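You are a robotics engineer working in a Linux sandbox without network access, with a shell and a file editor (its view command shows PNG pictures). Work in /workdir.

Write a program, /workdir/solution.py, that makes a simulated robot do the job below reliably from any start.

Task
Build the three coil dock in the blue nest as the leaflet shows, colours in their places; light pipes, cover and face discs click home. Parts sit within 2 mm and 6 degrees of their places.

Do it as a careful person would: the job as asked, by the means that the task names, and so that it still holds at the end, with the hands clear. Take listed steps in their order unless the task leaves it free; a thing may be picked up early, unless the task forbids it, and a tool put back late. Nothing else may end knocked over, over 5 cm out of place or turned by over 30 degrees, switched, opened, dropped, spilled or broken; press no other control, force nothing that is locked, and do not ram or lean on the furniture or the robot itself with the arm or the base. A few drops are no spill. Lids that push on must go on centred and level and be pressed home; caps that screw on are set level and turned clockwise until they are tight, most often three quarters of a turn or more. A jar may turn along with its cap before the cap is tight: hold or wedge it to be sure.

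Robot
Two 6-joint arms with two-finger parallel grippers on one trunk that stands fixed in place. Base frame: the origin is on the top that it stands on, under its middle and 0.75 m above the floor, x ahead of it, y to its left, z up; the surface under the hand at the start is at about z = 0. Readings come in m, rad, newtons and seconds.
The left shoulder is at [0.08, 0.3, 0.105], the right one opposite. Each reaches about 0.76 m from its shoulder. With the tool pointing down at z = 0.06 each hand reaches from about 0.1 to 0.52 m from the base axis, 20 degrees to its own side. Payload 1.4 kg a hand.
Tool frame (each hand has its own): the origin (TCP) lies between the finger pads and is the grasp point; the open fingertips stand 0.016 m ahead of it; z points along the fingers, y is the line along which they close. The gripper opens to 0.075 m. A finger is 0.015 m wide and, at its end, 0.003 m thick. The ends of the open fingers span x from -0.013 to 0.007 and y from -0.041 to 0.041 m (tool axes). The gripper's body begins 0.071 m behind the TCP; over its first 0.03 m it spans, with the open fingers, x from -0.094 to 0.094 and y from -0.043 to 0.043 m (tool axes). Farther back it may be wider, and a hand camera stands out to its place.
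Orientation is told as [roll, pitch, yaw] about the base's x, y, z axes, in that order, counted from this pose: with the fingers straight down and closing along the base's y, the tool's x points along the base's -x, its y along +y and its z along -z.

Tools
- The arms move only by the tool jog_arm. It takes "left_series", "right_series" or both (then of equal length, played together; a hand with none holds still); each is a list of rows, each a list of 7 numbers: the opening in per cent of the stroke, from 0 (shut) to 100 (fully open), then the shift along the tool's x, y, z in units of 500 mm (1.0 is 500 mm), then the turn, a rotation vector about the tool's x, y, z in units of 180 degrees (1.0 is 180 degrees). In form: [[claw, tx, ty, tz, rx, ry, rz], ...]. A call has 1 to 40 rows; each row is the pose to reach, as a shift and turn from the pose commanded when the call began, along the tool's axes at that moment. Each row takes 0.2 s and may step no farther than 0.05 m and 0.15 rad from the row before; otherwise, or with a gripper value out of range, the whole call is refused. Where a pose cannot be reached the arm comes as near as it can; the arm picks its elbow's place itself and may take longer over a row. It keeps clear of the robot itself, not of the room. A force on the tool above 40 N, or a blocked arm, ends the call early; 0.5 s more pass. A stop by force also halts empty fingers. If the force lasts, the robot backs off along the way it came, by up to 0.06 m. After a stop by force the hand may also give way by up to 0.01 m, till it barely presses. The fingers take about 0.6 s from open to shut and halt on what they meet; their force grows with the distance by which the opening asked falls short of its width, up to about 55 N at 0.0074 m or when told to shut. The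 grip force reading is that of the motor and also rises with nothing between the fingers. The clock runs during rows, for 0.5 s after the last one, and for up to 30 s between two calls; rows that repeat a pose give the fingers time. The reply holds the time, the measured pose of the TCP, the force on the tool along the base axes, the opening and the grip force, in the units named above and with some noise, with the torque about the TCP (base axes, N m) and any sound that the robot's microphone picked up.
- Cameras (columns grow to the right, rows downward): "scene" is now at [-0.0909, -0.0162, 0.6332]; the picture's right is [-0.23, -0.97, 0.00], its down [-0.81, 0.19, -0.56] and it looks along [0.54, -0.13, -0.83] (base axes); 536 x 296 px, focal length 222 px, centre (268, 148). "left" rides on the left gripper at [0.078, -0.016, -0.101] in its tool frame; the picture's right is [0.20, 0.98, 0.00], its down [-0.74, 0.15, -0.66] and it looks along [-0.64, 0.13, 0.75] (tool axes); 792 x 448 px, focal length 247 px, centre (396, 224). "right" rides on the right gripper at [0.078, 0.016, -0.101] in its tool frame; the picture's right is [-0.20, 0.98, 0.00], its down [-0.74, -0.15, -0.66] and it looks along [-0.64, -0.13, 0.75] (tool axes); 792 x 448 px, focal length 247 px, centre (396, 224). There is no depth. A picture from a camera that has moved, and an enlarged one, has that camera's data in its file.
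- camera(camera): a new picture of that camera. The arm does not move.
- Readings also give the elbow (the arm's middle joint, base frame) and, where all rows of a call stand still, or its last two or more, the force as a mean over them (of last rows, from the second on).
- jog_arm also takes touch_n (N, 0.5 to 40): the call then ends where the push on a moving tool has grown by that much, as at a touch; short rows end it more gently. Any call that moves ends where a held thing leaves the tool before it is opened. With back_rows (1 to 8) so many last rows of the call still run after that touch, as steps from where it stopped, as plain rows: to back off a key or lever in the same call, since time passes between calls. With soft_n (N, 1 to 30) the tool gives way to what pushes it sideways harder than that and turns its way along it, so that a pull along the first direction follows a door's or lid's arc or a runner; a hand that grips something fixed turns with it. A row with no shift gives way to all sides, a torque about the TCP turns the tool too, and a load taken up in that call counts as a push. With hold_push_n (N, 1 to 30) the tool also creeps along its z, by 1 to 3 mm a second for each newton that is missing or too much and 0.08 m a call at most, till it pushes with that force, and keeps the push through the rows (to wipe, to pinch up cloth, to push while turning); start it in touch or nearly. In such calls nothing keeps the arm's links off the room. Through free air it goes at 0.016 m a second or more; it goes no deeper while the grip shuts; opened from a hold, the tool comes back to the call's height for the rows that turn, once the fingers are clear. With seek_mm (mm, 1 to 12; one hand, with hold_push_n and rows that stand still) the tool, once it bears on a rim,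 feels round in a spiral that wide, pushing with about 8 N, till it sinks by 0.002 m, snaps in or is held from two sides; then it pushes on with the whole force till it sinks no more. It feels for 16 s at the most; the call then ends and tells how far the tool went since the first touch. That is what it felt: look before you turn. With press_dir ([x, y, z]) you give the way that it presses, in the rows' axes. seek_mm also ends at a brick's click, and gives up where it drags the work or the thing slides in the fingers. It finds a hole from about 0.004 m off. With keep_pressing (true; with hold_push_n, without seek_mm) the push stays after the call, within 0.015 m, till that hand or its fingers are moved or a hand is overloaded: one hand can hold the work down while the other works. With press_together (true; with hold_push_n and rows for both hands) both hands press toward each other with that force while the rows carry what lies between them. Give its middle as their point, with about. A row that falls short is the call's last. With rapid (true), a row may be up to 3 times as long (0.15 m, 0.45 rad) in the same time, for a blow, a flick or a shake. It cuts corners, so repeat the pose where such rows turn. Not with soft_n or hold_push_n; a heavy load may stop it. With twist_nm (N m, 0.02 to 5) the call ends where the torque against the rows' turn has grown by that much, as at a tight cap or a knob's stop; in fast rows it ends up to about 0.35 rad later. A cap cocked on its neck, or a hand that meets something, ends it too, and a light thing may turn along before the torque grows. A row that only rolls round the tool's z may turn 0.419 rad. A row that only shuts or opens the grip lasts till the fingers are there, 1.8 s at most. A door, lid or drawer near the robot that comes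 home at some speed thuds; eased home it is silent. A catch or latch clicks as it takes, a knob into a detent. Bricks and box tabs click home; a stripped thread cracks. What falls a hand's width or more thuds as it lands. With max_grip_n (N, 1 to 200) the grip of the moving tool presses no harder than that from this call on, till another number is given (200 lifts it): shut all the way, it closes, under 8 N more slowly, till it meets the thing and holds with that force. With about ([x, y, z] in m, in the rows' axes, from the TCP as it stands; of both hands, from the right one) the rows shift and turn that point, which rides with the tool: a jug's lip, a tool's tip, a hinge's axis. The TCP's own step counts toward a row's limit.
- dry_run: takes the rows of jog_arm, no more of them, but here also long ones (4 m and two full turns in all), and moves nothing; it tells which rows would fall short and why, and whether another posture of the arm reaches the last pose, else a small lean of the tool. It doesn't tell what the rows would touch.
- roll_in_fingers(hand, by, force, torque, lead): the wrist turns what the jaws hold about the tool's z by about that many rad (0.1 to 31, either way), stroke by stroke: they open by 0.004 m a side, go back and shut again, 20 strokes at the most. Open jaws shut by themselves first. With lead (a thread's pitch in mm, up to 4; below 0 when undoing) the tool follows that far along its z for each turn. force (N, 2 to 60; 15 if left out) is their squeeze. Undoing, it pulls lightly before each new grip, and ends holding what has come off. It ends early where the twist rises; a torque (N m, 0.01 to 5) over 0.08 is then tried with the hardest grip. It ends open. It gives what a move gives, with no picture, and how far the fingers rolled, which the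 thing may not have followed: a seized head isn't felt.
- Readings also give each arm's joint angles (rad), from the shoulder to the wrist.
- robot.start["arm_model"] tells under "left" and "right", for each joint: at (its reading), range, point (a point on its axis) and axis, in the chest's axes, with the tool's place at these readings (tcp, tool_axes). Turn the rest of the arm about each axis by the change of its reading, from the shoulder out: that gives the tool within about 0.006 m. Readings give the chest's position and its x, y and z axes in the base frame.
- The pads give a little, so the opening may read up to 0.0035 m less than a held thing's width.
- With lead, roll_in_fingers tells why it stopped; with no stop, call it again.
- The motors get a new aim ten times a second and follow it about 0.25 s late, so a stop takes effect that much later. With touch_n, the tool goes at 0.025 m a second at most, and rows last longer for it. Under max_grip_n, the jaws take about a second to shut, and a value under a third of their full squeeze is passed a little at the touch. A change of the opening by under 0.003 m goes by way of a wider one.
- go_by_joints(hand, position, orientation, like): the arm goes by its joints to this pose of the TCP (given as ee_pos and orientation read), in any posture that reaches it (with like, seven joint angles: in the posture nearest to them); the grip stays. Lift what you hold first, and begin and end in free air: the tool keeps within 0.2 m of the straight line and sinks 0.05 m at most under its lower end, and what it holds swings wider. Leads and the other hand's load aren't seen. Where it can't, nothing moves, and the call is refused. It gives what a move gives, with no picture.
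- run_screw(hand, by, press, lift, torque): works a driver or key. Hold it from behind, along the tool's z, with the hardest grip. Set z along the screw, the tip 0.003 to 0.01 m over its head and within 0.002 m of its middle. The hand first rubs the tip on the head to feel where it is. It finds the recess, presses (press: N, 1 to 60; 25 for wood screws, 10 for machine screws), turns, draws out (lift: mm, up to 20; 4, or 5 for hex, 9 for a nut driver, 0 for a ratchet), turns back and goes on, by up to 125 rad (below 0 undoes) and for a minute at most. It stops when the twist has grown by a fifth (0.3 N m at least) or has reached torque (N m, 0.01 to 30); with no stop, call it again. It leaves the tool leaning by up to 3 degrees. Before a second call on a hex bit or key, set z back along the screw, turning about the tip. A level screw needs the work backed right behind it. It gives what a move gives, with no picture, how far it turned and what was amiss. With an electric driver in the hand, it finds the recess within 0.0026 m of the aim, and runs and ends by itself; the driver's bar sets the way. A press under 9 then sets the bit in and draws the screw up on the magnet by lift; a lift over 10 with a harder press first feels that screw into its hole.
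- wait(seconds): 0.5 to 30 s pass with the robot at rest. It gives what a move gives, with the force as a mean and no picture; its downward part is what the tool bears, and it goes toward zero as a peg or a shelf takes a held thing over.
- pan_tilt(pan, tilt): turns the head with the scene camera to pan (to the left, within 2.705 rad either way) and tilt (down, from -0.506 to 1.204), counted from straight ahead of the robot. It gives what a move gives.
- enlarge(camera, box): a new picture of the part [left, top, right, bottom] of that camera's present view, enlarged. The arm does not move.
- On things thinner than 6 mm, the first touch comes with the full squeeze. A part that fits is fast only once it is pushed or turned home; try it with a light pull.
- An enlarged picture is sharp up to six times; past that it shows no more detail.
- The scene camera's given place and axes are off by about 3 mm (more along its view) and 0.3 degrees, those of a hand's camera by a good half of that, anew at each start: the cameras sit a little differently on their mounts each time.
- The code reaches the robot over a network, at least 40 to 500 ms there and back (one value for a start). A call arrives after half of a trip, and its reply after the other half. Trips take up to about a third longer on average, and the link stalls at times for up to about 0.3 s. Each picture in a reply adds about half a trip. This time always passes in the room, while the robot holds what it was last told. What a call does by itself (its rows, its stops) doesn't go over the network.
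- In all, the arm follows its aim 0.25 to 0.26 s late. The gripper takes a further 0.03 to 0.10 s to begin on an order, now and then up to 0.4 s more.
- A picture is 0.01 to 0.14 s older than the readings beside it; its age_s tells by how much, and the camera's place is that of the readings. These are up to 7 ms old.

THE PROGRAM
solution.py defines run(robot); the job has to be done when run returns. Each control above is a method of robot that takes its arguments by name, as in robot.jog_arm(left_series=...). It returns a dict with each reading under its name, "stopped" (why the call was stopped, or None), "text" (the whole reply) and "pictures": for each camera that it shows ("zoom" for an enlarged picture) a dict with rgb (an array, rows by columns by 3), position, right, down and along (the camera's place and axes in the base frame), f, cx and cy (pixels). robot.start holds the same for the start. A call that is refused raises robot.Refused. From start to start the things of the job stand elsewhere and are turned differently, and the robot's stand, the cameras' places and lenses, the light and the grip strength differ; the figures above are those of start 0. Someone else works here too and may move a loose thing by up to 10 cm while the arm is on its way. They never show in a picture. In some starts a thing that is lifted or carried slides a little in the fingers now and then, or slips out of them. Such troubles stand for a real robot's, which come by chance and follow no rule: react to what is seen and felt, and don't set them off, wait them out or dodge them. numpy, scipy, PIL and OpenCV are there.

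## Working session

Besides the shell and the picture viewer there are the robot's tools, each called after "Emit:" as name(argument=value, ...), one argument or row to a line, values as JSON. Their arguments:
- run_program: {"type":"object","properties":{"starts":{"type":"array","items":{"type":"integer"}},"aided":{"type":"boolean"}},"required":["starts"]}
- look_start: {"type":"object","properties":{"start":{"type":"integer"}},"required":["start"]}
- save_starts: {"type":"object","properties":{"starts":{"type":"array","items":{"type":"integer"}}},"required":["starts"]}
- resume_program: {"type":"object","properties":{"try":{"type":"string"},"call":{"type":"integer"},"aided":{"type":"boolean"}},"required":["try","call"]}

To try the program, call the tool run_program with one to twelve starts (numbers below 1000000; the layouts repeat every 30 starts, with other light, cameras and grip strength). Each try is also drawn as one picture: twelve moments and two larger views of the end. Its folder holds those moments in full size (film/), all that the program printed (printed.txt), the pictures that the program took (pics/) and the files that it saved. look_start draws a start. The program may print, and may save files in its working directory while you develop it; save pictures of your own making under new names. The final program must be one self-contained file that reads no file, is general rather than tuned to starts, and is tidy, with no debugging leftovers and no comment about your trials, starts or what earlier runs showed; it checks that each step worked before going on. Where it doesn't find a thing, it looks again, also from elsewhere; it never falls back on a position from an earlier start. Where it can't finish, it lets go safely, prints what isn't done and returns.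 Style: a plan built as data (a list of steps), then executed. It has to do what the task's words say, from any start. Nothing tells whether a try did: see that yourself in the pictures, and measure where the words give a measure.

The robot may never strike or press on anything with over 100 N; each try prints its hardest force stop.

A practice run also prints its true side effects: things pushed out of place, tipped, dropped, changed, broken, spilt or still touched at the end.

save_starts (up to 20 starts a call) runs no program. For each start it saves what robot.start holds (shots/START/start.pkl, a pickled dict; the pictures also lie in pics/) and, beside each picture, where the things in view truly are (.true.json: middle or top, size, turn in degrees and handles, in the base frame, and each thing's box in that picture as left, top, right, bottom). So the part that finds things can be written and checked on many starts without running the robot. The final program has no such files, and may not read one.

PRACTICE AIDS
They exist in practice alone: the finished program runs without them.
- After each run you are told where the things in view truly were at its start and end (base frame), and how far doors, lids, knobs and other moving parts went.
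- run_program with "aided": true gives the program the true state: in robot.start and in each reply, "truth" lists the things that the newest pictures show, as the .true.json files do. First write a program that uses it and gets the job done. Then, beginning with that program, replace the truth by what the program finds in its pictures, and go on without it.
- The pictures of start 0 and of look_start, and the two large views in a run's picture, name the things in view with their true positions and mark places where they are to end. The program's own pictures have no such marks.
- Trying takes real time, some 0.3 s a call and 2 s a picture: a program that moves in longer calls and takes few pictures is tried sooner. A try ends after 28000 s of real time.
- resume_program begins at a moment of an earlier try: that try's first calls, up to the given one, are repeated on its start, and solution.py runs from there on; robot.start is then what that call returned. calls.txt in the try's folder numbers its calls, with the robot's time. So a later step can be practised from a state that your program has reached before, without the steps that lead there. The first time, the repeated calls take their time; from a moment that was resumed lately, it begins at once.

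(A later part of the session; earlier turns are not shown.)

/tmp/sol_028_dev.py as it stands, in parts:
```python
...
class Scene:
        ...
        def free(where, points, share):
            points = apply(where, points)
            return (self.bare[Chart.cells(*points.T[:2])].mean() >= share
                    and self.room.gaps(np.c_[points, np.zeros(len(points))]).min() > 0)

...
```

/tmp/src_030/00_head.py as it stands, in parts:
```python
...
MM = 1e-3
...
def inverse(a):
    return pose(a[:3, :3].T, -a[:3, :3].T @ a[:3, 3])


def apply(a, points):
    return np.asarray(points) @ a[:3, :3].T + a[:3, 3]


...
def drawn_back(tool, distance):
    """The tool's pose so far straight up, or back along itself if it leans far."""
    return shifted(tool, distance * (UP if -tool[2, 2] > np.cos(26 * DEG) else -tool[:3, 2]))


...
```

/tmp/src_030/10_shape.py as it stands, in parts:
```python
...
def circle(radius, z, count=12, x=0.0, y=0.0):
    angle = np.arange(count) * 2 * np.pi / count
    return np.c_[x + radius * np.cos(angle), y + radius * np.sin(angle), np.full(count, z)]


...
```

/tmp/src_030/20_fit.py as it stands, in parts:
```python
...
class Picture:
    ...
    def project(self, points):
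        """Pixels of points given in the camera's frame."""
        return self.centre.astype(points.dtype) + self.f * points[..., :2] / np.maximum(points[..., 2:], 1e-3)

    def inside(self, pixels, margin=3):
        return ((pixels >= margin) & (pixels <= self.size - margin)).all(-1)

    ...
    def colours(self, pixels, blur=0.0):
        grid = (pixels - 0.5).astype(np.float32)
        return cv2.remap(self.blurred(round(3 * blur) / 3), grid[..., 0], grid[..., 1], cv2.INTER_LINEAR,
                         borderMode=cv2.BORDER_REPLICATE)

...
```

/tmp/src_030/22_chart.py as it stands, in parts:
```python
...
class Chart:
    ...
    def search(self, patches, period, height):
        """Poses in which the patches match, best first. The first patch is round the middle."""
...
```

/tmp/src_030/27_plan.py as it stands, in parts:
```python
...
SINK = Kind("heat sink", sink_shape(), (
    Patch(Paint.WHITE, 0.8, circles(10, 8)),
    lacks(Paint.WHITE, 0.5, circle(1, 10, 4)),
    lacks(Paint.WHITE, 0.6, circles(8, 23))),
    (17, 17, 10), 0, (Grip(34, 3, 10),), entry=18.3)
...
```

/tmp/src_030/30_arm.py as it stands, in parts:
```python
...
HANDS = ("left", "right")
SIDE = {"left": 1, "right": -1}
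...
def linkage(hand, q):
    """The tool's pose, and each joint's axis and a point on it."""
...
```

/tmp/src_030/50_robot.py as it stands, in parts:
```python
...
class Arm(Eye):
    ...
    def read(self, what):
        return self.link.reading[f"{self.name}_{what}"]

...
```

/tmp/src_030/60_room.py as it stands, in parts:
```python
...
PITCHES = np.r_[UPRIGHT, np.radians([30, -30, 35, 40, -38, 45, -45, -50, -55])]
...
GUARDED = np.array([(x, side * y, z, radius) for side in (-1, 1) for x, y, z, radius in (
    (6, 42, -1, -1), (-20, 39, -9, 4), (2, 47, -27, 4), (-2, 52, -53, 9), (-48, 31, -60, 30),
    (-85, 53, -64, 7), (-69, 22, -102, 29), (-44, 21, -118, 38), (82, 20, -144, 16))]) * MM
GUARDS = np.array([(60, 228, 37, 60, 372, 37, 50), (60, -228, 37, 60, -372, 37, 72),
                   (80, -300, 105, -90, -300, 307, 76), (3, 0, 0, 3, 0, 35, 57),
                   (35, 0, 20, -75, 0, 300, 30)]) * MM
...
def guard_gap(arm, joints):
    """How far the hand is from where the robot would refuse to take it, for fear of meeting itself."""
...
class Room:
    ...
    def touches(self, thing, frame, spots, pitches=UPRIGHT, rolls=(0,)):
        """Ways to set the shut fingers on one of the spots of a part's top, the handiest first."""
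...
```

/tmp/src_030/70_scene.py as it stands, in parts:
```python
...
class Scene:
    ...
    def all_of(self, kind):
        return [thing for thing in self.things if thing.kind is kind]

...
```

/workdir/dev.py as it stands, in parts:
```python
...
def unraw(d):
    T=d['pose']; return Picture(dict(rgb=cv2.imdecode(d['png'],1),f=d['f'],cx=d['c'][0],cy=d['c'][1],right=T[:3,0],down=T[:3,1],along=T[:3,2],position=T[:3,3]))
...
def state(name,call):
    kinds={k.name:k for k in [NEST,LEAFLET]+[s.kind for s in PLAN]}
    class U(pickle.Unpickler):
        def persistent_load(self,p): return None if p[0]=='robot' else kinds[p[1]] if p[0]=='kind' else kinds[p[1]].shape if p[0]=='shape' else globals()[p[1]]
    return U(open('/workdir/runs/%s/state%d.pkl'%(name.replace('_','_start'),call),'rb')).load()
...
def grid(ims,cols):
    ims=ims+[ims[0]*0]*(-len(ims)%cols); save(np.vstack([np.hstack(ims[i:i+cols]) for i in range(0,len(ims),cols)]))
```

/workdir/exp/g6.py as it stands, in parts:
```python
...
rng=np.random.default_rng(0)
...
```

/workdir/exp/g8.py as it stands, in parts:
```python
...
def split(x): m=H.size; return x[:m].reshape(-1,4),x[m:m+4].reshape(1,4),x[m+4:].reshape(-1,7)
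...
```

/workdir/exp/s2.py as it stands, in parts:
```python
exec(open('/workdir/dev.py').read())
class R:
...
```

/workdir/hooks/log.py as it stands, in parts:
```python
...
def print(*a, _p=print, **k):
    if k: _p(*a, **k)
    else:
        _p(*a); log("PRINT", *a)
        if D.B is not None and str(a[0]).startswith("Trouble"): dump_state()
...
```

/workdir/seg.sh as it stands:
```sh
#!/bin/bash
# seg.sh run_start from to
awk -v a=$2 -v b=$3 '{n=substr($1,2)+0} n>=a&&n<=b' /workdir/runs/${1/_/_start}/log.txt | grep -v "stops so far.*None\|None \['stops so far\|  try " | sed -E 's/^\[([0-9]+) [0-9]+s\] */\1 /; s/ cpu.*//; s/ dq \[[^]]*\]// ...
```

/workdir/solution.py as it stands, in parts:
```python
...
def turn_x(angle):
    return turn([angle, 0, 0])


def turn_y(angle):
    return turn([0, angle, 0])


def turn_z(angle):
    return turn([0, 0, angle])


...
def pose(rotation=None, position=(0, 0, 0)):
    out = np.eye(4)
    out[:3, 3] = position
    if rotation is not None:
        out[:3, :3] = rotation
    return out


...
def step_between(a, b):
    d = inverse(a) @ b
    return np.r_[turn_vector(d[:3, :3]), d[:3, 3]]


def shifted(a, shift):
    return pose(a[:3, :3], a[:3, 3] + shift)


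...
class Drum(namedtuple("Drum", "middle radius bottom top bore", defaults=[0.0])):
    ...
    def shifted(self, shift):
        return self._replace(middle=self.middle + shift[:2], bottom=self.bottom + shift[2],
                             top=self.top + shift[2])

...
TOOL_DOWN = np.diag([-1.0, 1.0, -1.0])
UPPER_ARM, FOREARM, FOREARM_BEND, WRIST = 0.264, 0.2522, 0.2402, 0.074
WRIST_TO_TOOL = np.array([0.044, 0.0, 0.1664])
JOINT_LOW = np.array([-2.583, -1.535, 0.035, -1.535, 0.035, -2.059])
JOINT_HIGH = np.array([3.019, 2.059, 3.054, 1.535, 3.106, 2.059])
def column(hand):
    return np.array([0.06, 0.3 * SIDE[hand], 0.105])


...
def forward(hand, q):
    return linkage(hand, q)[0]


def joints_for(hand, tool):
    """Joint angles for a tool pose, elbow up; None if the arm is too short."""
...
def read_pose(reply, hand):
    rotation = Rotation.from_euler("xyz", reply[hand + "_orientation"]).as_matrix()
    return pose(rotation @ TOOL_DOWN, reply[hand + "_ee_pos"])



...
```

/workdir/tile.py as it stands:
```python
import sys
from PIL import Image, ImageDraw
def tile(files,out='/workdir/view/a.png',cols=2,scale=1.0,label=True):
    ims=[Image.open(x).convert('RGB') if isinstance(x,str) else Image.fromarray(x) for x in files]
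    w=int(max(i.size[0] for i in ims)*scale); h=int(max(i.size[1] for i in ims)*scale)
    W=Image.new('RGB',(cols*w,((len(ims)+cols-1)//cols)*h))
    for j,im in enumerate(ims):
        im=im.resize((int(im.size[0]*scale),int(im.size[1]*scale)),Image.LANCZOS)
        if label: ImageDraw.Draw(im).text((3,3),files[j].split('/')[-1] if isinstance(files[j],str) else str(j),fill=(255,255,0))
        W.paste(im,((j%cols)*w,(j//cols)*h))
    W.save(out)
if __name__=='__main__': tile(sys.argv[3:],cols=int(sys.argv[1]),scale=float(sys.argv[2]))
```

View /workdir/view/a.png

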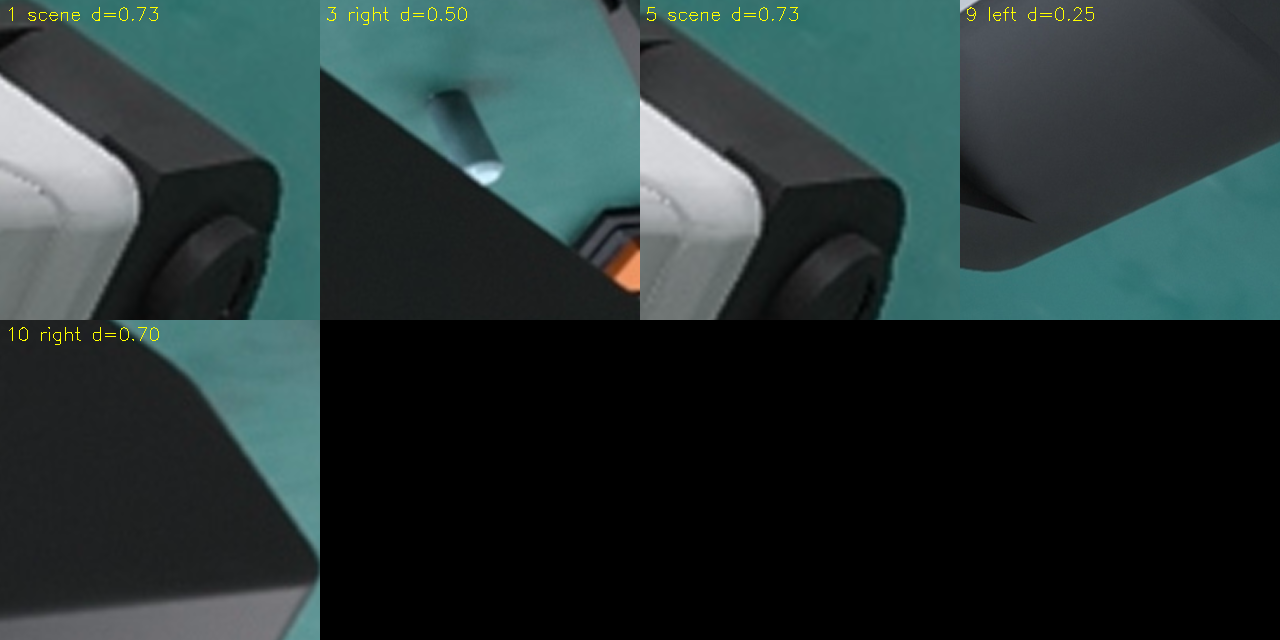

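```bash
cd /workdir && cat > /tmp/v2.py <<'E'
exec(open('/workdir/dev.py').read())
run=sys.argv[1]; ims=[]
for n in eval(sys.argv[2]):
    s=pickle.load(open('/workdir/runs/%s/scan%d.pkl'%(run.replace('_','_start'),n),'rb'))
    pics=[unraw(d) for d in s['pics']]
    X,Y=np.meshgrid(np.arange(.75,-.1,-.003),np.arange(.85,-.85,-.003),indexing='ij'); P=np.stack([X,Y,0*X],-1)
    loc=apply(inverse(s['camera']),P); out=np.zeros(X.shape+(3,))
    for p in pics:
        px=p.project(loc); m=p.inside(px,1)&(loc[...,2]>0); out[m]=p.colours(px)[m]
    out=out.astype('uint8'); cv2.putText(out,'%d %s'%(n,s['eye']),(5,20),0,.6,(255,255,0)); ims.append(out)
grid(ims,int(sys.argv[3]))
E
python /tmp/v2.py 030_189 "[1,2,7,9,11,13]" 2
```

```text
(no output)
```

View /workdir/view/a.png

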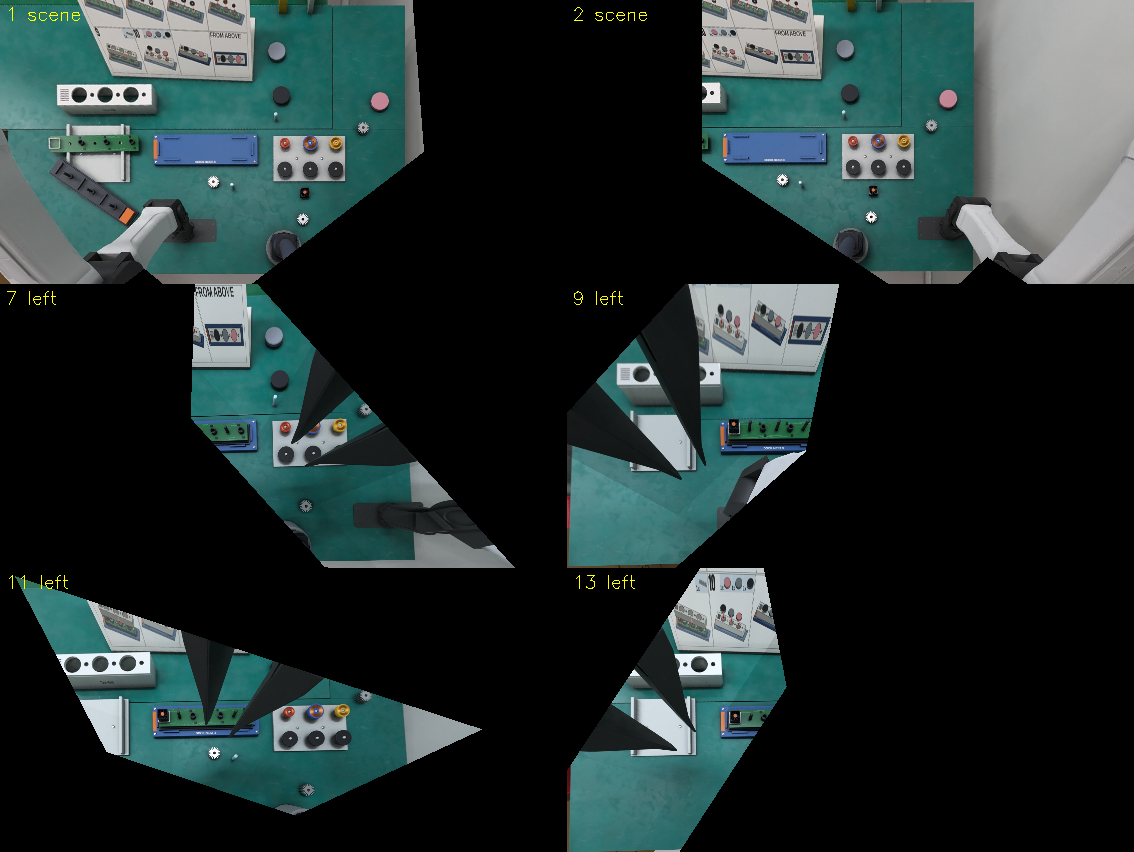

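```bash
cd /workdir && cat > /tmp/d4.py <<'E'
exec(open('/workdir/dev.py').read())
for n in (274,282,290,298,306,330):
    B=state('030_203',n); arm=B.arms[1]; j=arm.motors
    tool,_,points=linkage('right',j)
    rods = np.vstack([GUARDS * SIDE[arm.name] ** np.array([0, 1, 0, 0, 1, 0, 0]), np.r_[points[1], points[2], 54 * MM]])
    offsets, spans = apply(tool, GUARDED[:, :3])[:, None] - rods[:, :3], rods[:, 3:6] - rods[:, :3]
    shares = ((offsets * spans).sum(2) / (spans ** 2).sum(1)).clip(0, 1)
    G=(np.linalg.norm(offsets - shares[..., None] * spans, axis=2) - rods[:, 6] - GUARDED[:, 3:])*1e3
    print(n,j,tool[:3,3],tool[:3,2],tool[:3,0],'\n   ',G.min(0).round(),GUARDED[G.argmin()//6]*1e3)
print(arm.errors)
E
python /tmp/d4.py; ./seg.sh 030_203 262 282 200; cat exp/g8.py | head -50
```

```text
274 [ 1.427 -0.214  2.294  1.285  1.26  -0.578] [ 0.049 -0.179  0.07 ] [-0.333 -0.165 -0.928] [ 0.392 -0.92   0.023] 
    [ 18. 230. 287.  66.  62.  13.] [  82.   20. -144.   16.]
282 [ 1.337 -0.051  2.215  1.36   1.332 -0.374] [ 0.064 -0.182  0.075] [-0.314 -0.298 -0.901] [ 0.138 -0.954  0.268] 
    [ 18. 232. 282.  62.  51.   9.] [  82.   20. -144.   16.]
290 [ 1.335 -0.05   2.216  1.361  1.332 -0.378] [ 0.064 -0.182  0.074] [-0.316 -0.3   -0.9  ] [ 0.14  -0.953  0.269] 
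    [ 17. 232. 282.  63.  52.   9.] [  82.   20. -144.   16.]
298 [ 1.338 -0.05   2.214  1.365  1.329 -0.376] [ 0.063 -0.182  0.075] [-0.317 -0.302 -0.899] [ 0.14  -0.952  0.271] 
    [ 17. 232. 282.  63.  52.   9.] [  82.   20. -144.   16.]
306 [ 1.331 -0.044  2.213  1.365  1.329 -0.383] [ 0.064 -0.182  0.075] [-0.321 -0.304 -0.897] [ 0.14  -0.952  0.273] 
    [ 17. 232. 282.  63.  52.   9.] [  82.   20. -144.   16.]
330 [ 1.331 -0.041  2.215  1.366  1.324 -0.382] [ 0.063 -0.183  0.074] [-0.327 -0.308 -0.894] [ 0.14  -0.951  0.276] 
    [ 16. 232. 282.  62.  52.   9.] [  82.   20. -144.   16.]
[[ 0.061  0.001 -0.    -0.075  0.021 -0.038]
 [ 0.     0.    -0.    -0.     0.    -0.   ]]
262 grip right 42.0 -> 42.3 N 0.1
263 move right n=8 at [252. 34.1 65.4] err [0.4 0.1 1.5] F [ 1. 2. -1.] w 42.3
264 see#154 right nest OK 0.80 n=503 r(0.1 0.0 -0.1) t(0.2 0.5 0.7)
265 see#155 right heat sink OK 0.94 0.94 n=136 r(0.3 -0.2 0.2) t(-0.6 0.1 0.5)
265 CHECK heat sink r(0.2 -0.2 0.0) t(-0.2 0.2 -0.0)
266 move right n=3 at [251.3 33.9 70.6] err [-0.3 -0.4 -0.2] F [-0. 2. 0.] w 42.3
269 move right n=92 at [ -76.5 -220.6 118.3] err [ 0.9 0.2 -0.5] F [-1. -1. 0.] w 42.3
270 see#156 right heat sink OK 0.92 n=156 r(0.1 0.5 -0.2) t(1.5 -0.7 2.6)
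272 !! jog_arm None ["right hand out of reach, approached as far as the arm can: row 5 (row 5: the arm would meet the robot's body; short by 0.008 m and 0.035 rad)"]
272 move right n=46 at [ 48. -162.6 63.6] err [ 1.1 3.7 12.9] F [ 1. -0. 0.] w 0.5
273 see#157 right heat sink OK 0.93 n=156 r(-0.3 0.0 0.3) t(1.6 -1.8 1.1)
274 !! jog_arm None ["right hand out of reach, approached as far as the arm can: row 1 (row 1: the arm would meet the robot's body; short by 0.003 m and 0.0 rad)"]
274 move right n=19 push 5 at [ 47.5 -161.4 63.8] err [ 0.2 5. 38.1] F [ 0. -0. 0.] w 0.5
274 PRINT Trouble: the fingers do not get on to the heat sink.
276 move right n=10 at [ 48.3 -161.4 93.4] err [ 0.8 0. -0.5] F [ 1. 0. -1.] w 0.5
279 move right n=41 at [ -75.6 -220.3 118.4] err [ 1.4 0.4 -0.5] F [-0. -0. 0.] w 0.5
280 see#158 right heat sink OK 0.92 n=156 r(0.2 0.4 -0.2) t(0.3 -0.1 2.6)
282 !! jog_arm None ["right hand out of reach, approached as far as the arm can: row 9 (row 9: the arm would meet the robot's body; short by 0.004 m and 0.017 rad)"]
282 move right n=51 at [ 64.1 -166.3 64.9] err [ 1.8 4.7 11.9] F [-1. 0. 0.] w 0.5
282 PRINT Trouble: the right arm fell short on its way.
import pickle,numpy as np,time,sys
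np.set_printoptions(precision=1,suppress=True,linewidth=200)
Bd,LB,Fr,LF=pickle.load(open('/workdir/exp/guard2.pkl','rb'))
def rel(T,L,k):
    r=np.linalg.inv(L[:,k])@T; r[:,:3,3]*=1e3; return r
T=np.r_[Bd,Fr]; L=np.r_[LB,LF]; nb=len(Bd)
R=np.stack([rel(T,L,k) for k in (0,1,2)],1)
# hand: balls (x,y,z,r), mirrored in y; body: capsules (frame, a, b, r)
H=np.array([(0,41,12,4),(-8,43,-15,12),(-5,50,-50,14),(-40,50,-50,14),(-72,25,-88,24),(-14,25,-88,24),(-44,0,-125,36),(-44,0,-166,40),(-20,0,-30,20),(-44,0,-70,30),(10,0,-80,20)],float)
Cam=np.array([(78,16,-101,18.)])
C=[(0,(60,-365,30),(60,-235,30),55),(0,(60,235,30),(60,365,30),55),(1,(15,0,-5),(15,0,-15),50),(1,(20,-30,0),(20,30,0),40),(2,(0,0,0),(0,0,264),45),(0,(0,0,0),(0,0,700),35),(0,(0,0,0),(0,0,30),65),(0,(60,300,60),(60,300,105),60)]
fr=np.array([c[0] for c in C]); Cp=np.array([np.r_[c[1],c[2],c[3]] for c in C],float)
def gaps(H,Cam,Cp,idx,grad=False):
    balls=np.r_[H,H*[1,-1,1,1],Cam]; Rr=R[idx][:,fr]
    p=np.einsum('ncij,kj->ncki',Rr[...,:3,:3],balls[:,:3])+Rr[:,:,None,:3,3]
    a=Cp[None,:,None,:3]; d=(Cp[:,3:6]-Cp[:,:3])[None,:,None]
    s=np.clip(((p-a)*d).sum(-1)/(d*d).sum(-1),0,1); v=p-a-s[...,None]*d; n=np.linalg.norm(v,axis=-1)
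    g=(n-balls[None,None,:,3]-Cp[None,:,None,6]).reshape(len(idx),-1); j=g.argmin(1); i=np.arange(len(idx)); c,k=np.divmod(j,len(balls))
    if not grad: return g[i,j],c,k
    u=v[i,c,k]/n[i,c,k][:,None]; ss=s[i,c,k][:,None]
    Jb=np.zeros((len(idx),len(balls),4)); Jb[i,k]=np.c_[np.einsum('ni,nij->nj',u,Rr[i,c,:3,:3]),-np.ones(len(i))]
    m=len(H); Jc=np.zeros((len(idx),len(Cp),7)); Jc[i,c]=np.c_[-u*(1-ss),-u*ss,-np.ones(len(i))]
    return g[i,j],np.c_[(Jb[:,:m]+Jb[:,m:2*m]*[1,-1,1,1]).reshape(len(i),-1),Jb[:,2*m:].reshape(len(i),-1),Jc.reshape(len(i),-1)]
def split(x): m=H.size; return x[:m].reshape(-1,4),x[m:m+4].reshape(1,4),x[m+4:].reshape(-1,7)
x0=np.r_[H.ravel(),Cam.ravel(),Cp.ravel()]; x=x0.copy()
for it,sc in enumerate(np.geomspace(15,1.5,90)):
    if it%10==0:
        g=np.concatenate([gaps(*split(x),ix)[0] for ix in np.array_split(np.arange(len(T)),8)]); idx=np.nonzero((np.arange(len(T))<nb)|(g<8))[0]
    g,J=gaps(*split(x),idx,True); e=np.where(idx<nb,g,np.minimum(g+3,0)); w=((idx<nb)|(e<0))/(1+(e/sc)**2)
    x-=np.linalg.solve((J*w[:,None]).T@J+1.0*np.eye(len(x)),J.T@(w*e)+.005*(x-x0))
g,c,k=gaps(*split(x),np.arange(nb)); print(np.percentile(g,[1,5,25,50,75,95,99,100]))
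h,cam,cp=split(x); print(np.c_[h,np.bincount(k%len(H),k<2*len(H),len(H))]); print(cam,(k==2*len(H)).sum()); print(np.c_[fr,cp,np.bincount(c,minlength=len(cp))])
for cc in range(len(cp)):
    if (c==cc).any(): print(cc,np.percentile(g[c==cc],[5,50,95,100]))
for i in np.argsort(-g)[:15]: print('%.0f'%g[i],Bd[i,:3,3]*1e3,c[i],k[i],'wrist',LB[i,5,:3,3]*1e3,'elbow',LB[i,3,:3,3]*1e3)
```

```bash
cd /workdir && grep -l dry_run exp/*.py hooks/* ; cat $(grep -l dry_run exp/*.py | tail -1); cat exp/g7.py | head -30; ls runs | tr '\n' ' ' | cut -c1-900
```

```text
exp/g1.py
exp/g2.py

def run(robot):
    import time,re,pickle,os
    seed=int(os.getcwd().split('start')[-1]); rng=np.random.default_rng(seed); out=[]
    def T(p,yaw=0,pitch=0): return pose(turn_z(yaw)@turn_y(-pitch)@TOOL_DOWN,p)
    def ok(h,t):
        q=joints_for(h,t)
        if q is None or q[2]<FOREARM_BEND+.2 or (np.minimum(q-JOINT_LOW,JOINT_HIGH-q)<.03).any(): return None
        if np.linalg.norm(apply(t,-WRIST_TO_TOOL)[:2]-column(h)[:2])<.05: return None
        return q
    t0=time.time()
    while time.time()-t0<420:
        h='right' if rng.random()<.75 else 'left'; s=SIDE[h]; aim=read_pose(robot.start,h); q0=joints_for(h,aim)
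        u=rng.random()
        if u<.6: goal=np.array([.06,s*.3+rng.uniform(-.1,.1),rng.uniform(.01,.16)])
        elif u<.8: goal=np.array([0,0,rng.uniform(.01,.2)])
        else: goal=np.array([.06,-s*.3+rng.uniform(-.0,.1)*s,rng.uniform(.01,.12)])
        a=rng.uniform(-1.9,1.9); e=rng.choice([0,0,rng.uniform(0,1)])
        d=np.array([np.cos(a)*np.cos(e),np.sin(a)*np.cos(e),np.sin(e)])
        yaw,pitch=rng.uniform(-np.pi,np.pi),rng.choice([0,rng.uniform(-.5,.6)])
        tools=[T(goal+r*d,yaw,pitch) for r in np.arange(.23,0.0,-.008)]
        qs=[ok(h,t) for t in tools]
        n=next((i for i,q in enumerate(qs) if q is None or i and np.abs(q-qs[i-1]).max()>.3),len(qs))
        if n<14: continue
        lead=[forward(h,q0+k*(qs[0]-q0)) for k in np.linspace(0,1,9)[1:-1]]
        tools=lead+tools[:n]; op=rng.choice([0,30,60,100])
        rows=[[op,*(x[3:]/.5),*(x[:3]/np.pi)] for x in (step_between(aim,t) for t in tools)]
        try: r=robot.dry_run(**{h+'_series':np.array(rows).tolist()})['text']
        except robot.Refused as e: r='REFUSED %s'%e
        out.append((h,op,np.array(tools),r))
    pickle.dump(out,open('probe.pkl','wb'))
    print('done',len(out))
import pickle,numpy as np,time
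np.set_printoptions(precision=1,suppress=True,linewidth=200)
Bd,LB,Fr,LF=pickle.load(open('/workdir/exp/guard2.pkl','rb'))
def rel(T,L,k):
    r=np.linalg.inv(L[:,k])@T; r[:,:3,3]*=1e3; return r
RB={k:rel(Bd,LB,k) for k in (0,1,2)}; RF={k:rel(Fr,LF,k) for k in (0,1,2)}
def ev(x,R):
    d=R[:,:3,:3]@x[:3]+R[:,:3,3]-x[3:6]; n=np.linalg.norm(d,axis=1); u=d/n[:,None]
    return n-x[6],np.c_[np.einsum('ni,nij->nj',u,R[:,:3,:3]),-u,-np.ones(len(n))]
rng=np.random.default_rng(1); left=np.ones(len(Bd),bool); t0=time.time(); modes=[]
while time.time()-t0<240:
    best=None
    for trial in range(500):
        k=rng.choice([0,0,0,1,2]); R=RB[k][left]; i=rng.integers(len(R))
        dist=np.linalg.norm(R[:,:3,3]-R[i,:3,3],axis=1)+60*np.linalg.norm(R[:,:3,:3]-R[i,:3,:3],axis=(1,2))
        nb=np.argsort(dist)[:rng.integers(12,40)]
        a=np.array([rng.uniform(-60,20),rng.uniform(-20,20),rng.uniform(-160,0)])
        p=R[i,:3,:3]@a+R[i,:3,3]
        if k==0: b=np.array([60,-300+rng.uniform(-70,70),rng.uniform(20,90)]) if p[1]<-150 else np.array([0,0,p[2]]) if p[1]<150 else np.array([60,300-rng.uniform(0,70),50.])
        elif k==1: b=np.array([10,0,0.])
        else: b=np.array([0,0,np.clip(p[2],0,264)])
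        x=np.r_[a,b,np.linalg.norm(p-b)]; x0=x.copy()
        for it,s in enumerate(np.geomspace(10,.6,16)):
            S=R[nb] if it<10 else R
            e,J=ev(x,S); w=1/(1+(e/s)**2)**2
            x=x-np.linalg.solve((J*w[:,None]).T@J+1e-3*np.eye(7),J.T@(w*e))
        n=(np.abs(ev(x,R)[0])<.8).sum()
        if n>(best[0] if best else 8):
            v=(ev(x,RF[k])[0]<-4.5).sum()+(ev(x,RB[k])[0]<-3).sum()
            if v<4+n/10 and x[6]<260 and np.median(ev(x,RF[k])[0])>20: best=(n,k,x,v)
002_start1 004_start0 005_start10 006_start10 007_start10 008_start20 009_start2 009_start20 009_start27 010_start2 010_start20 011_start14 011_start20 011_start25 012_start30 012_start31 012_start32 012_start33 012_start34 012_start35 012_start36 012_start37 012_start38 012_start39 012_start40 012_start41 013_start50 013_start60 013_start62 013_start67 014_start100 014_start101 014_start102 014_start103 014_start91 014_start93 014_start94 014_start95 014_start96 014_start97 014_start98 014_start99 015_start103 016_start103 017_start103 018_start103 019_start103 020_start100 020_start101 020_start102 020_start91 020_start94 020_start95 020_start96 020_start97 020_start98 020_start99 021_start0 022_start0 022_start1 022_start2 023_start104 023_start105 023_start106 023_start107 023_start109 023_start111 023_start116 023_start124 023_start129 023_start130 024_start9 025_start105 025_start1
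```

```bash
cd /workdir && cat > exp/g11.py <<'E'

def run(robot):
    import time,re,pickle,os
    seed=int(os.getcwd().split('start')[-1]); rng=np.random.default_rng(seed); out=[]
    def gaps(h,j):
        tool,_,points=linkage(h,j)
        rods = np.vstack([GUARDS * SIDE[h] ** np.array([0, 1, 0, 0, 1, 0, 0]), np.r_[points[1], points[2], 54 * MM]])
        offsets, spans = apply(tool, GUARDED[:, :3])[:, None] - rods[:, :3], rods[:, 3:6] - rods[:, :3]
        shares = ((offsets * spans).sum(2) / (spans ** 2).sum(1)).clip(0, 1)
        G=(np.linalg.norm(offsets - shares[..., None] * spans, axis=2) - rods[:, 6] - GUARDED[:, 3:])
        cam=np.isclose(GUARDED[:,0],.082); return G[cam].min(), G[~cam].min()
    def T(p,yaw,pitch,roll): return pose(turn_z(yaw)@turn_y(-pitch)@turn_x(roll)@TOOL_DOWN,p)
    def ok(h,t):
        q=joints_for(h,t)
        if q is None or q[2]<FOREARM_BEND+.2 or (np.minimum(q-JOINT_LOW,JOINT_HIGH-q)<.03).any(): return None
        if np.linalg.norm(apply(t,-WRIST_TO_TOOL)[:2]-column(h)[:2])<.05: return None
        return q
    t0=time.time()
    while time.time()-t0<200:
        h='right' if rng.random()<.5 else 'left'; s=SIDE[h]; aim=read_pose(robot.start,h); q0=joints_for(h,aim)
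        p=np.array([rng.uniform(0,.25),s*rng.uniform(-.05,.5),rng.uniform(.0,.15)])
        end=T(p,rng.uniform(-np.pi,np.pi),rng.uniform(-.8,.6),rng.choice([0,0,rng.uniform(-.4,.4)])); q=ok(h,end)
        if q is None: continue
        a,b=gaps(h,q)
        if not(-.012<a<-.004 and b>.008): continue
        grad=[]
        for k in range(3):
            qq=joints_for(h,shifted(end,np.eye(3)[k]*1e-3)); grad.append(gaps(h,qq)[0]-a)
        d=np.array(grad)/np.linalg.norm(grad)
        tools=[shifted(end,r*d) for r in np.arange(.075,-.012,-.003)]
        qs=[ok(h,t) for t in tools]
        if any(x is None for x in qs[:25]): continue
        tools=tools[:next((i for i,x in enumerate(qs) if x is None),len(qs))]
        lead=[forward(h,q0+k*(qs[0]-q0)) for k in np.linspace(0,1,9)[1:-1]]
        tools=lead+tools
        rows=[[50,*(x[3:]/.5),*(x[:3]/np.pi)] for x in (step_between(aim,t) for t in tools)]
        try: r=robot.dry_run(**{h+'_series':np.array(rows).tolist()})['text']
        except robot.Refused as e: r='REFUSED %s'%e
        out.append((h,50,np.array(tools),r))
    pickle.dump(out,open('probe.pkl','wb'))
    print('done',len(out))
E
cat src/*.py exp/g11.py > solution.py; cat exp/g3.py | head -30; cat exp/g6.py | head -30
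```

```text
import pickle,re,glob,sys,numpy as np
exec(open('/workdir/src/00_head.py').read()); exec(open('/workdir/src/30_arm.py').read())
P=[p for f in sorted(glob.glob('/workdir/runs/022_start*/probe.pkl')) for p in pickle.load(open(f,'rb'))]
free=[];hit=[];why=Counter()
for h,op,tools,r in P:
    if r.startswith('REFUSED'): why['refused']+=1; continue
    m=re.search(r'\(row (\d+): ([^;]*); short by ([\d.]+) m and ([\d.]+)',r)
    n=len(tools)
    if m:
        n=int(m[1])-1; why[m[2][:45]+(' lead' if n<9 else '')]+=1
        if 'meet' in m[2] and n>=9: hit.append((h,op,tools[n],tools[n-1],float(m[3]),float(m[4]),m[2]))
    else: why[r[:30]]+=1
    free+=[(h,op,t) for t in tools[:n]]
if __name__=='__main__':
    print(why,len(free),len(hit))
    import cv2
    im=np.full((900,1500,3),255,np.uint8)
    for h,op,t,t0,sh,sr,w in hit:
        p=t[:3,3]*[1,-SIDE[h],1]; c=cv2.applyColorMap(np.uint8([[min(255,p[2]*1200)]]),cv2.COLORMAP_JET)[0,0].tolist()
        cv2.circle(im,(int(750-p[1]*1300),int(450-p[0]*1300)),3,c,-1)
        cv2.circle(im,(int(750-p[1]*1300),int(890-p[2]*1000)),2,(0,0,0),-1)
    for y in(-.3,0,.3): cv2.drawMarker(im,(int(750-y*1300),int(450-(.06 if y else 0)*1300)),(0,0,0))
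    cv2.imwrite('/workdir/view/a.png',im)
import pickle,numpy as np,itertools
exec(open('/workdir/src/00_head.py').read()); exec(open('/workdir/src/30_arm.py').read())
from scipy.optimize import least_squares
np.set_printoptions(precision=1,suppress=True,linewidth=200)
Bd,Fr,qB,pB=pickle.load(open('/workdir/exp/guard.pkl','rb'))
def links(q):
    forearm = FOREARM * np.array([-np.sin(FOREARM_BEND), 0, np.cos(FOREARM_BEND)]); side=-1
    chain = [(column('right'), (0, 0, -side), q[0]), ((0.02, 0, 0), (0, 1, 0), q[1]),((0, 0, UPPER_ARM), (0, 1, 0), q[2]), (forearm, (0, 1, 0), q[3] - np.pi),((0, 0, -WRIST), (side, 0, 0), q[4] - np.pi / 2)]
    f=np.eye(4); out=[f]
    for o,a,an in chain: f=f@pose(turn(an*np.array(a,float)),o); out.append(f)
    return out
LB=np.array([links(q) for q in qB])
rng=np.random.default_rng(0)
Fr=Fr[rng.permutation(len(Fr))]; Fr=Fr[Fr[:,0,3]<.24][:14000]
LF=np.array([links(joints_for('right',t)) for t in Fr])
pickle.dump((Bd,LB,Fr,LF),open('/workdir/exp/guard2.pkl','wb'))
```

Emit:
run_program(
  starts=[1,2],
)

```text
start 1: the program ran to its end; ended at 119 s after 455 calls; force stops 0; side effects: none; picture: runs/031_start1/film.png
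truly, at the start (base frame, m): dock floor middle [0.162, 0.488, 0.019], turned 148.0 degrees; green circuit board middle [0.335, 0.455, 0.018], turned -90.0 degrees; small fan middle [0.389, -0.289, 0.007], turned 170.0 degrees; finned heat sink middle [0.602, -0.262, 0.005], turned -120.0 degrees; ferrite disc middle [0.237, -0.105, 0.016], turned -90.0 degrees; blue rimmed coil middle [0.313, -0.18, 0.017], turned -90.0 degrees; finned heat sink middle [0.135, 0.025, 0.005], turned 3.0 degrees; ferrite disc middle [0.237, -0.18, 0.016], turned -90.0 degrees; yellow rimmed coil middle [0.313, -0.255, 0.017], turned -90.0 degrees; finned heat sink middle [0.169, 0.143, 0.005], turned 150.0 degrees; ferrite disc middle [0.237, -0.255, 0.016], turned -90.0 degrees; red rimmed coil middle [0.313, -0.105, 0.017], turned -90.0 degrees; light pipe middle [0.47, 0.151, 0.012], turned -180.0 degrees; white dock cover middle [0.56, 0.552, 0.017], turned 178.0 degrees; black face disc middle [0.545, -0.141, 0.005], turned -83.0 degrees; grey face disc middle [0.463, 0.274, 0.005], turned 112.0 degrees
truly, at the end (base frame, m): dock floor middle [0.162, 0.488, 0.019], turned 148.0 degrees; green circuit board middle [0.335, 0.455, 0.018], turned -90.0 degrees; small fan middle [0.389, -0.289, 0.007], turned 170.0 degrees; finned heat sink middle [0.602, -0.262, 0.005], turned -120.0 degrees; ferrite disc middle [0.237, -0.105, 0.016], turned -90.0 degrees; blue rimmed coil middle [0.313, -0.18, 0.017], turned -90.0 degrees; finned heat sink middle [0.135, 0.025, 0.005], turned 3.0 degrees; ferrite disc middle [0.237, -0.18, 0.016], turned -90.0 degrees; yellow rimmed coil middle [0.313, -0.255, 0.017], turned -90.0 degrees; finned heat sink middle [0.169, 0.143, 0.005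], turned 150.0 degrees; ferrite disc middle [0.237, -0.255, 0.016], turned -90.0 degrees; red rimmed coil middle [0.313, -0.105, 0.017], turned -90.0 degrees; light pipe middle [0.47, 0.151, 0.012], turned -180.0 degrees; white dock cover middle [0.56, 0.552, 0.017], turned 178.0 degrees; black face disc middle [0.545, -0.141, 0.005], turned -83.0 degrees; grey face disc middle [0.463, 0.274, 0.005], turned 112.0 degrees
done 455

start 2: the program ran to its end; ended at 150 s after 449 calls; force stops 0; side effects: none; picture: runs/031_start2/film.png
truly, at the start (base frame, m): dock floor middle [0.189, 0.357, 0.027], turned 73.0 degrees; green circuit board middle [0.316, 0.407, 0.018], turned -91.0 degrees; small fan middle [0.518, -0.355, 0.007], turned -173.0 degrees; finned heat sink middle [0.522, -0.214, 0.005], turned -32.0 degrees; ferrite disc middle [0.237, -0.155, 0.016], turned -90.0 degrees; blue rimmed coil middle [0.313, -0.23, 0.017], turned -90.0 degrees; finned heat sink middle [0.471, 0.048, 0.005], turned 113.0 degrees; ferrite disc middle [0.237, -0.23, 0.016], turned -90.0 degrees; yellow rimmed coil middle [0.313, -0.305, 0.017], turned -90.0 degrees; finned heat sink middle [0.39, 0.108, 0.005], turned 7.0 degrees; ferrite disc middle [0.237, -0.305, 0.016], turned -90.0 degrees; red rimmed coil middle [0.313, -0.155, 0.017], turned -90.0 degrees; white dock cover middle [0.5, 0.494, 0.017], turned -91.0 degrees; black face disc middle [0.432, -0.08, 0.005], turned 21.0 degrees; grey face disc middle [0.151, -0.203, 0.005], turned 32.0 degrees; pink face disc middle [0.408, -0.462, 0.005], turned 160.0 degrees
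truly, at the end (base frame, m): dock floor middle [0.189, 0.357, 0.027], turned 73.0 degrees; green circuit board middle [0.316, 0.407, 0.018], turned -91.0 degrees; small fan middle [0.518, -0.355, 0.007], turned -173.0 degrees; finned heat sink middle [0.522, -0.214, 0.005], turned -32.0 degrees; ferrite disc middle [0.237, -0.155, 0.016], turned -90.0 degrees; blue rimmed coil middle [0.313, -0.23, 0.017], turned -90.0 degrees; finned heat sink middle [0.471, 0.048, 0.005], turned 113.0 degrees; ferrite disc middle [0.237, -0.23, 0.016], turned -90.0 degrees; yellow rimmed coil middle [0.313, -0.305, 0.017], turned -90.0 degrees; finned heat sink middle [0.39, 0.108, 0.005], turned 7.0 degrees; ferrite disc middle [0.237, -0.305, 0.016], turned -90.0 degrees; red rimmed coil middle [0.313, -0.155, 0.017], turned -90.0 degrees; white dock cover middle [0.5, 0.494, 0.017], turned -91.0 degrees; black face disc middle [0.432, -0.08, 0.005], turned 21.0 degrees; grey face disc middle [0.151, -0.203, 0.005], turned 32.0 degrees; pink face disc middle [0.408, -0.462, 0.005], turned 160.0 degrees
done 449
```

```bash
cd /workdir && cp /tmp/src_030/00_head.py /tmp/x.py && ./build.sh >/dev/null && cat > exp/g12.py <<'E'
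exec(open('/workdir/dev.py').read())
from scipy.optimize import least_squares
P=[p for f in sorted(glob.glob('/workdir/runs/031_start*/probe.pkl')) for p in pickle.load(open(f,'rb'))]
hit=[];why=Counter();free=[]
for h,op,tools,r in P:
    if r.startswith('REFUSED'): why['refused']+=1; continue
    m=re.search(r'\(row (\d+): ([^;]*); short by ([\d.]+) m and ([\d.]+)',r); n=len(tools)
    if m:
        n=int(m[1])-1; why[m[2][:45]+(' lead' if n<9 else '')]+=1
        if 'meet' in m[2] and n>=9: hit.append((h,tools[n-1]))
    else: why[r[:30]]+=1; free.append((h,tools[-1]))
print(why)
def G(h,t,balls=GUARDED):
    j=joints_for(h,t); tool,_,points=linkage(h,j)
    rods = np.vstack([GUARDS * SIDE[h] ** np.array([0, 1, 0, 0, 1, 0, 0]), np.r_[points[1], points[2], 54 * MM]])
    offsets, spans = apply(tool, balls[:, :3])[:, None] - rods[:, :3], rods[:, 3:6] - rods[:, :3]
    shares = ((offsets * spans).sum(2) / (spans ** 2).sum(1)).clip(0, 1)
    g=(np.linalg.norm(offsets - shares[..., None] * spans, axis=2) - rods[:, 6] - balls[:, 3:])*1e3
    b,r=np.unravel_index(g.argmin(),g.shape); return g.min(),b,r,shares[b,r]
for hand in HANDS:
    A=np.array([G(h,t) for h,t in hit if h==hand])
    for r in range(6):
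        m=A[:,2]==r
        if m.any(): print(hand,r,m.sum(),np.percentile(A[m,0],[0,5,25,50,75,95,100]).round(),Counter(A[m,1].astype(int).tolist()))
    m=A[:,2]==5
    for lo in np.arange(0,1,.1):
        k=m&(A[:,3]>=lo)&(A[:,3]<lo+.1)
        if k.any(): print('   share %.1f'%lo,k.sum(),np.percentile(A[k,0],[0,25,50,75,100]).round())
pickle.dump(hit,open('/workdir/exp/guard3.pkl','wb'))
E
python exp/g12.py
```

```text
Counter({"the arm would meet the robot's body": 496, 'every row is in reach': 343, "the arm would meet the robot's body lead": 64, 'joint 6 at its end (1 is at the shoulder) lead': 1})
left 0 4 [-13. -11.  -0.   6.   8.   9.  10.] Counter({17: 2, 8: 2})
left 4 34 [-13. -12. -10.  -8.  -2.   4.   9.] Counter({8: 29, 17: 3, 2: 1, 0: 1})
left 5 214 [-16. -12.  -5.  -2.   1.   5.  11.] Counter({8: 163, 17: 48, 3: 3})
   share 0.0 33 [-14. -10.  -5.  -1.  11.]
   share 0.1 35 [-13.  -3.  -2.   0.   5.]
   share 0.2 40 [-14.  -1.   1.   3.   8.]
   share 0.3 65 [-16.  -4.  -1.   1.   8.]
   share 0.4 40 [-13.  -7.  -4.  -2.   1.]
   share 0.5 1 [2. 2. 2. 2. 2.]
right 0 4 [-3. -3. -3. -2.  1.  5.  6.] Counter({17: 2, 3: 1, 8: 1})
right 3 1 [7. 7. 7. 7. 7. 7. 7.] Counter({17: 1})
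right 4 43 [-15. -13. -11.  -7.  -3.   1.   8.] Counter({17: 39, 8: 4})
right 5 196 [-17. -12.  -5.  -2.   1.   5.  15.] Counter({17: 151, 8: 43, 12: 1, 11: 1})
   share 0.0 39 [-17. -10.  -6.  -3.   8.]
   share 0.1 34 [-11.  -3.  -1.   2.  15.]
   share 0.2 35 [-14.  -1.   1.   2.   7.]
   share 0.3 56 [-13.  -3.  -1.   2.   6.]
   share 0.4 31 [-10.  -5.  -4.  -1.   1.]
   share 0.5 1 [-1. -1. -1. -1. -1.]
```

```bash
cd /workdir && cat > exp/g13.py <<'E'
exec(open('/workdir/dev.py').read())
from scipy.optimize import least_squares
hit=pickle.load(open('/workdir/exp/guard3.pkl','rb'))
for n in (274,282,306): hit.append(('right',forward('right',state('030_203',n).arms[1].motors)))
T=[];R=[];S=[]
for h,t in hit:
    _,_,p=linkage(h,joints_for(h,t)); T.append(t); S.append(-SIDE[h])
    R.append(np.vstack([GUARDS * SIDE[h] ** np.array([0, 1, 0, 0, 1, 0, 0]), np.r_[p[1], p[2], 54 * MM]]))
T,R,S=np.array(T),np.array(R)*1e3,np.array(S)
def g(balls):
    b=balls[None,:,:3]*np.c_[S*0+1,S,S*0+1][:,None]
    p=np.einsum('nij,nkj->nki',T[:,:3,:3],b)+T[:,None,:3,3]*1e3
    o=p[:,:,None]-R[:,None,:,:3]; sp=(R[:,:,3:6]-R[:,:,:3])[:,None]
    s=((o*sp).sum(-1)/(sp**2).sum(-1)).clip(0,1)
    G=np.linalg.norm(o-s[...,None]*sp,axis=-1)-R[:,None,:,6]-balls[None,:,None,3]
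    return G.reshape(len(T),-1).min(1), G.min(1).argmin(1)
rest=g(GUARDED[~np.isclose(GUARDED[:,0],.082)]*1e3)[0]
up=g(GUARDED*1e3)[1]==5
for x0 in ([[78,16,-101,20]],[[78,16,-101,20],[82,20,-144,16]],[[78,16,-101,20],[82,30,-144,10],[82,-10,-144,10]],[[78,40,-101,10],[78,-10,-101,10],[82,40,-144,10],[82,-10,-144,10]]):
    x0=np.array(x0,float).ravel()
    f=lambda x: np.r_[np.minimum(g(x.reshape(-1,4))[0],rest)[up]-1,.05*(x-x0)]
    x=least_squares(f,x0,loss='soft_l1',f_scale=2).x
    e,k=g(x.reshape(-1,4)); e=np.minimum(e,rest)
    print(x.reshape(-1,4).round(),'\n',np.percentile(e[up],[0,5,25,50,75,95,100]).round(),np.percentile(e[~up],[0,5,25,50,75,95,100]).round(),e[-3:].round())
E
python exp/g13.py
```

```text
[[  76.   17. -132.   16.]] 
 [-12.  -6.  -2.   1.   3.   6.  12.] [-12.  -9.  -6.  -2.   0.   6.  10.] [11.  9.  9.]
[[  73.   19. -105.    5.]
 [  85.   17. -137.   10.]] 
 [-13.  -5.  -1.   1.   3.   6.  10.] [-10.  -9.  -6.  -2.   1.   7.  11.] [ 9.  9. 10.]
[[  68.   17. -103.    7.]
 [ 100.   44. -120.  -20.]
 [  95.   13. -137.    0.]] 
 [-14.  -5.  -1.   1.   3.   5.  11.] [-11. -10.  -5.  -1.   2.   8.  12.] [10. 10. 10.]
[[  90. -139. -118.  -25.]
 [  78.   18. -130.   14.]
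 [  80.   29. -144.    3.]
 [  64.  -13. -150.   23.]] 
 [-11.  -6.  -2.   1.   4.   6.  12.] [-11.  -8.  -6.  -2.   1.   6.  10.] [11.  8.  9.]
```

```bash
cd /workdir && cat > /tmp/d5.py <<'E'
exec(open('/workdir/dev.py').read())
B=state('030_203',274); R=B.room; th=B.all_of(SINK)[0]; R.spurned.clear()
spots=np.vstack([np.zeros(3), circle(0.6 * MM, 0, 8) * th.kind.size])
t=time.time(); T=R.touches(th,th.pose,spots,PITCHES,(0,20,-20)); print(len(T),time.time()-t,th.pose[:3,3])
for c in T[:70]:
    tool=c.source@c.grasp; print('%.1f'%c.cost,c.arm.name,(c.grasp[:3,3]*1e3).round(),tool[:3,2],tool[:3,0],[round(1e3*guard_gap(c.arm,joints_for(c.arm.name,drawn_back(tool,h)))) for h in (0,.025)])
E
python /tmp/d5.py
```

```text
16 22.42497420310974 [ 0.048 -0.174  0.   ]
4.5 right [-1.  8. 26.] [-0.302 -0.167 -0.938] [ 0.486 -0.874 -0.001] [4, 10]
4.7 right [ 1.  4. 27.] [-0.239 -0.281 -0.929] [ 0.482 -0.865  0.138] [4, 10]
4.7 right [ 7.  4. 29.] [-0.01  -0.375 -0.927] [-0.014 -0.927  0.375] [2, 8]
4.8 right [ 4. 14. 26.] [-0.366 -0.052 -0.929] [ 0.481 -0.866 -0.14 ] [2, 13]
4.9 right [-2. -3. 27.] [-0.239 -0.281 -0.929] [ 0.482 -0.865  0.138] [2, 2]
4.9 right [-3. 11. 26.] [-0.366 -0.052 -0.929] [ 0.481 -0.866 -0.14 ] [1, 8]
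4.9 right [ 6. 11. 26.] [-0.302 -0.167 -0.938] [ 0.486 -0.874 -0.001] [1, 13]
5.0 right [14.  3. 28.] [-0.276 -0.32  -0.906] [ 0.236 -0.937  0.259] [3, 7]
5.1 right [ 7.  6. 28.] [-0.276 -0.32  -0.906] [ 0.236 -0.937  0.259] [2, 7]
5.3 right [ 5. 13. 26.] [-0.421  0.046 -0.906] [ 0.468 -0.844 -0.26 ] [1, 11]
5.3 right [-3. -2. 28.] [-0.184 -0.379 -0.907] [ 0.47  -0.844  0.258] [3, 4]
5.3 right [17. -2. 28.] [-0.249 -0.425 -0.87 ] [ 0.227 -0.899  0.374] [4, 15]
5.4 right [14.  5. 28.] [-0.249 -0.425 -0.87 ] [ 0.227 -0.899  0.374] [9, 18]
6.3 right [-15.  -4.  29.] [ 0.524 -0.245 -0.816] [ 0.423 -0.757  0.499] [0, 11]
6.4 right [13. -7. 29.] [-0.221 -0.539 -0.813] [ 0.212 -0.84   0.5  ] [1, 16]
7.3 right [16.  1. 29.] [-0.354 -0.573 -0.739] [-0.011 -0.787  0.616] [1, 16]
```

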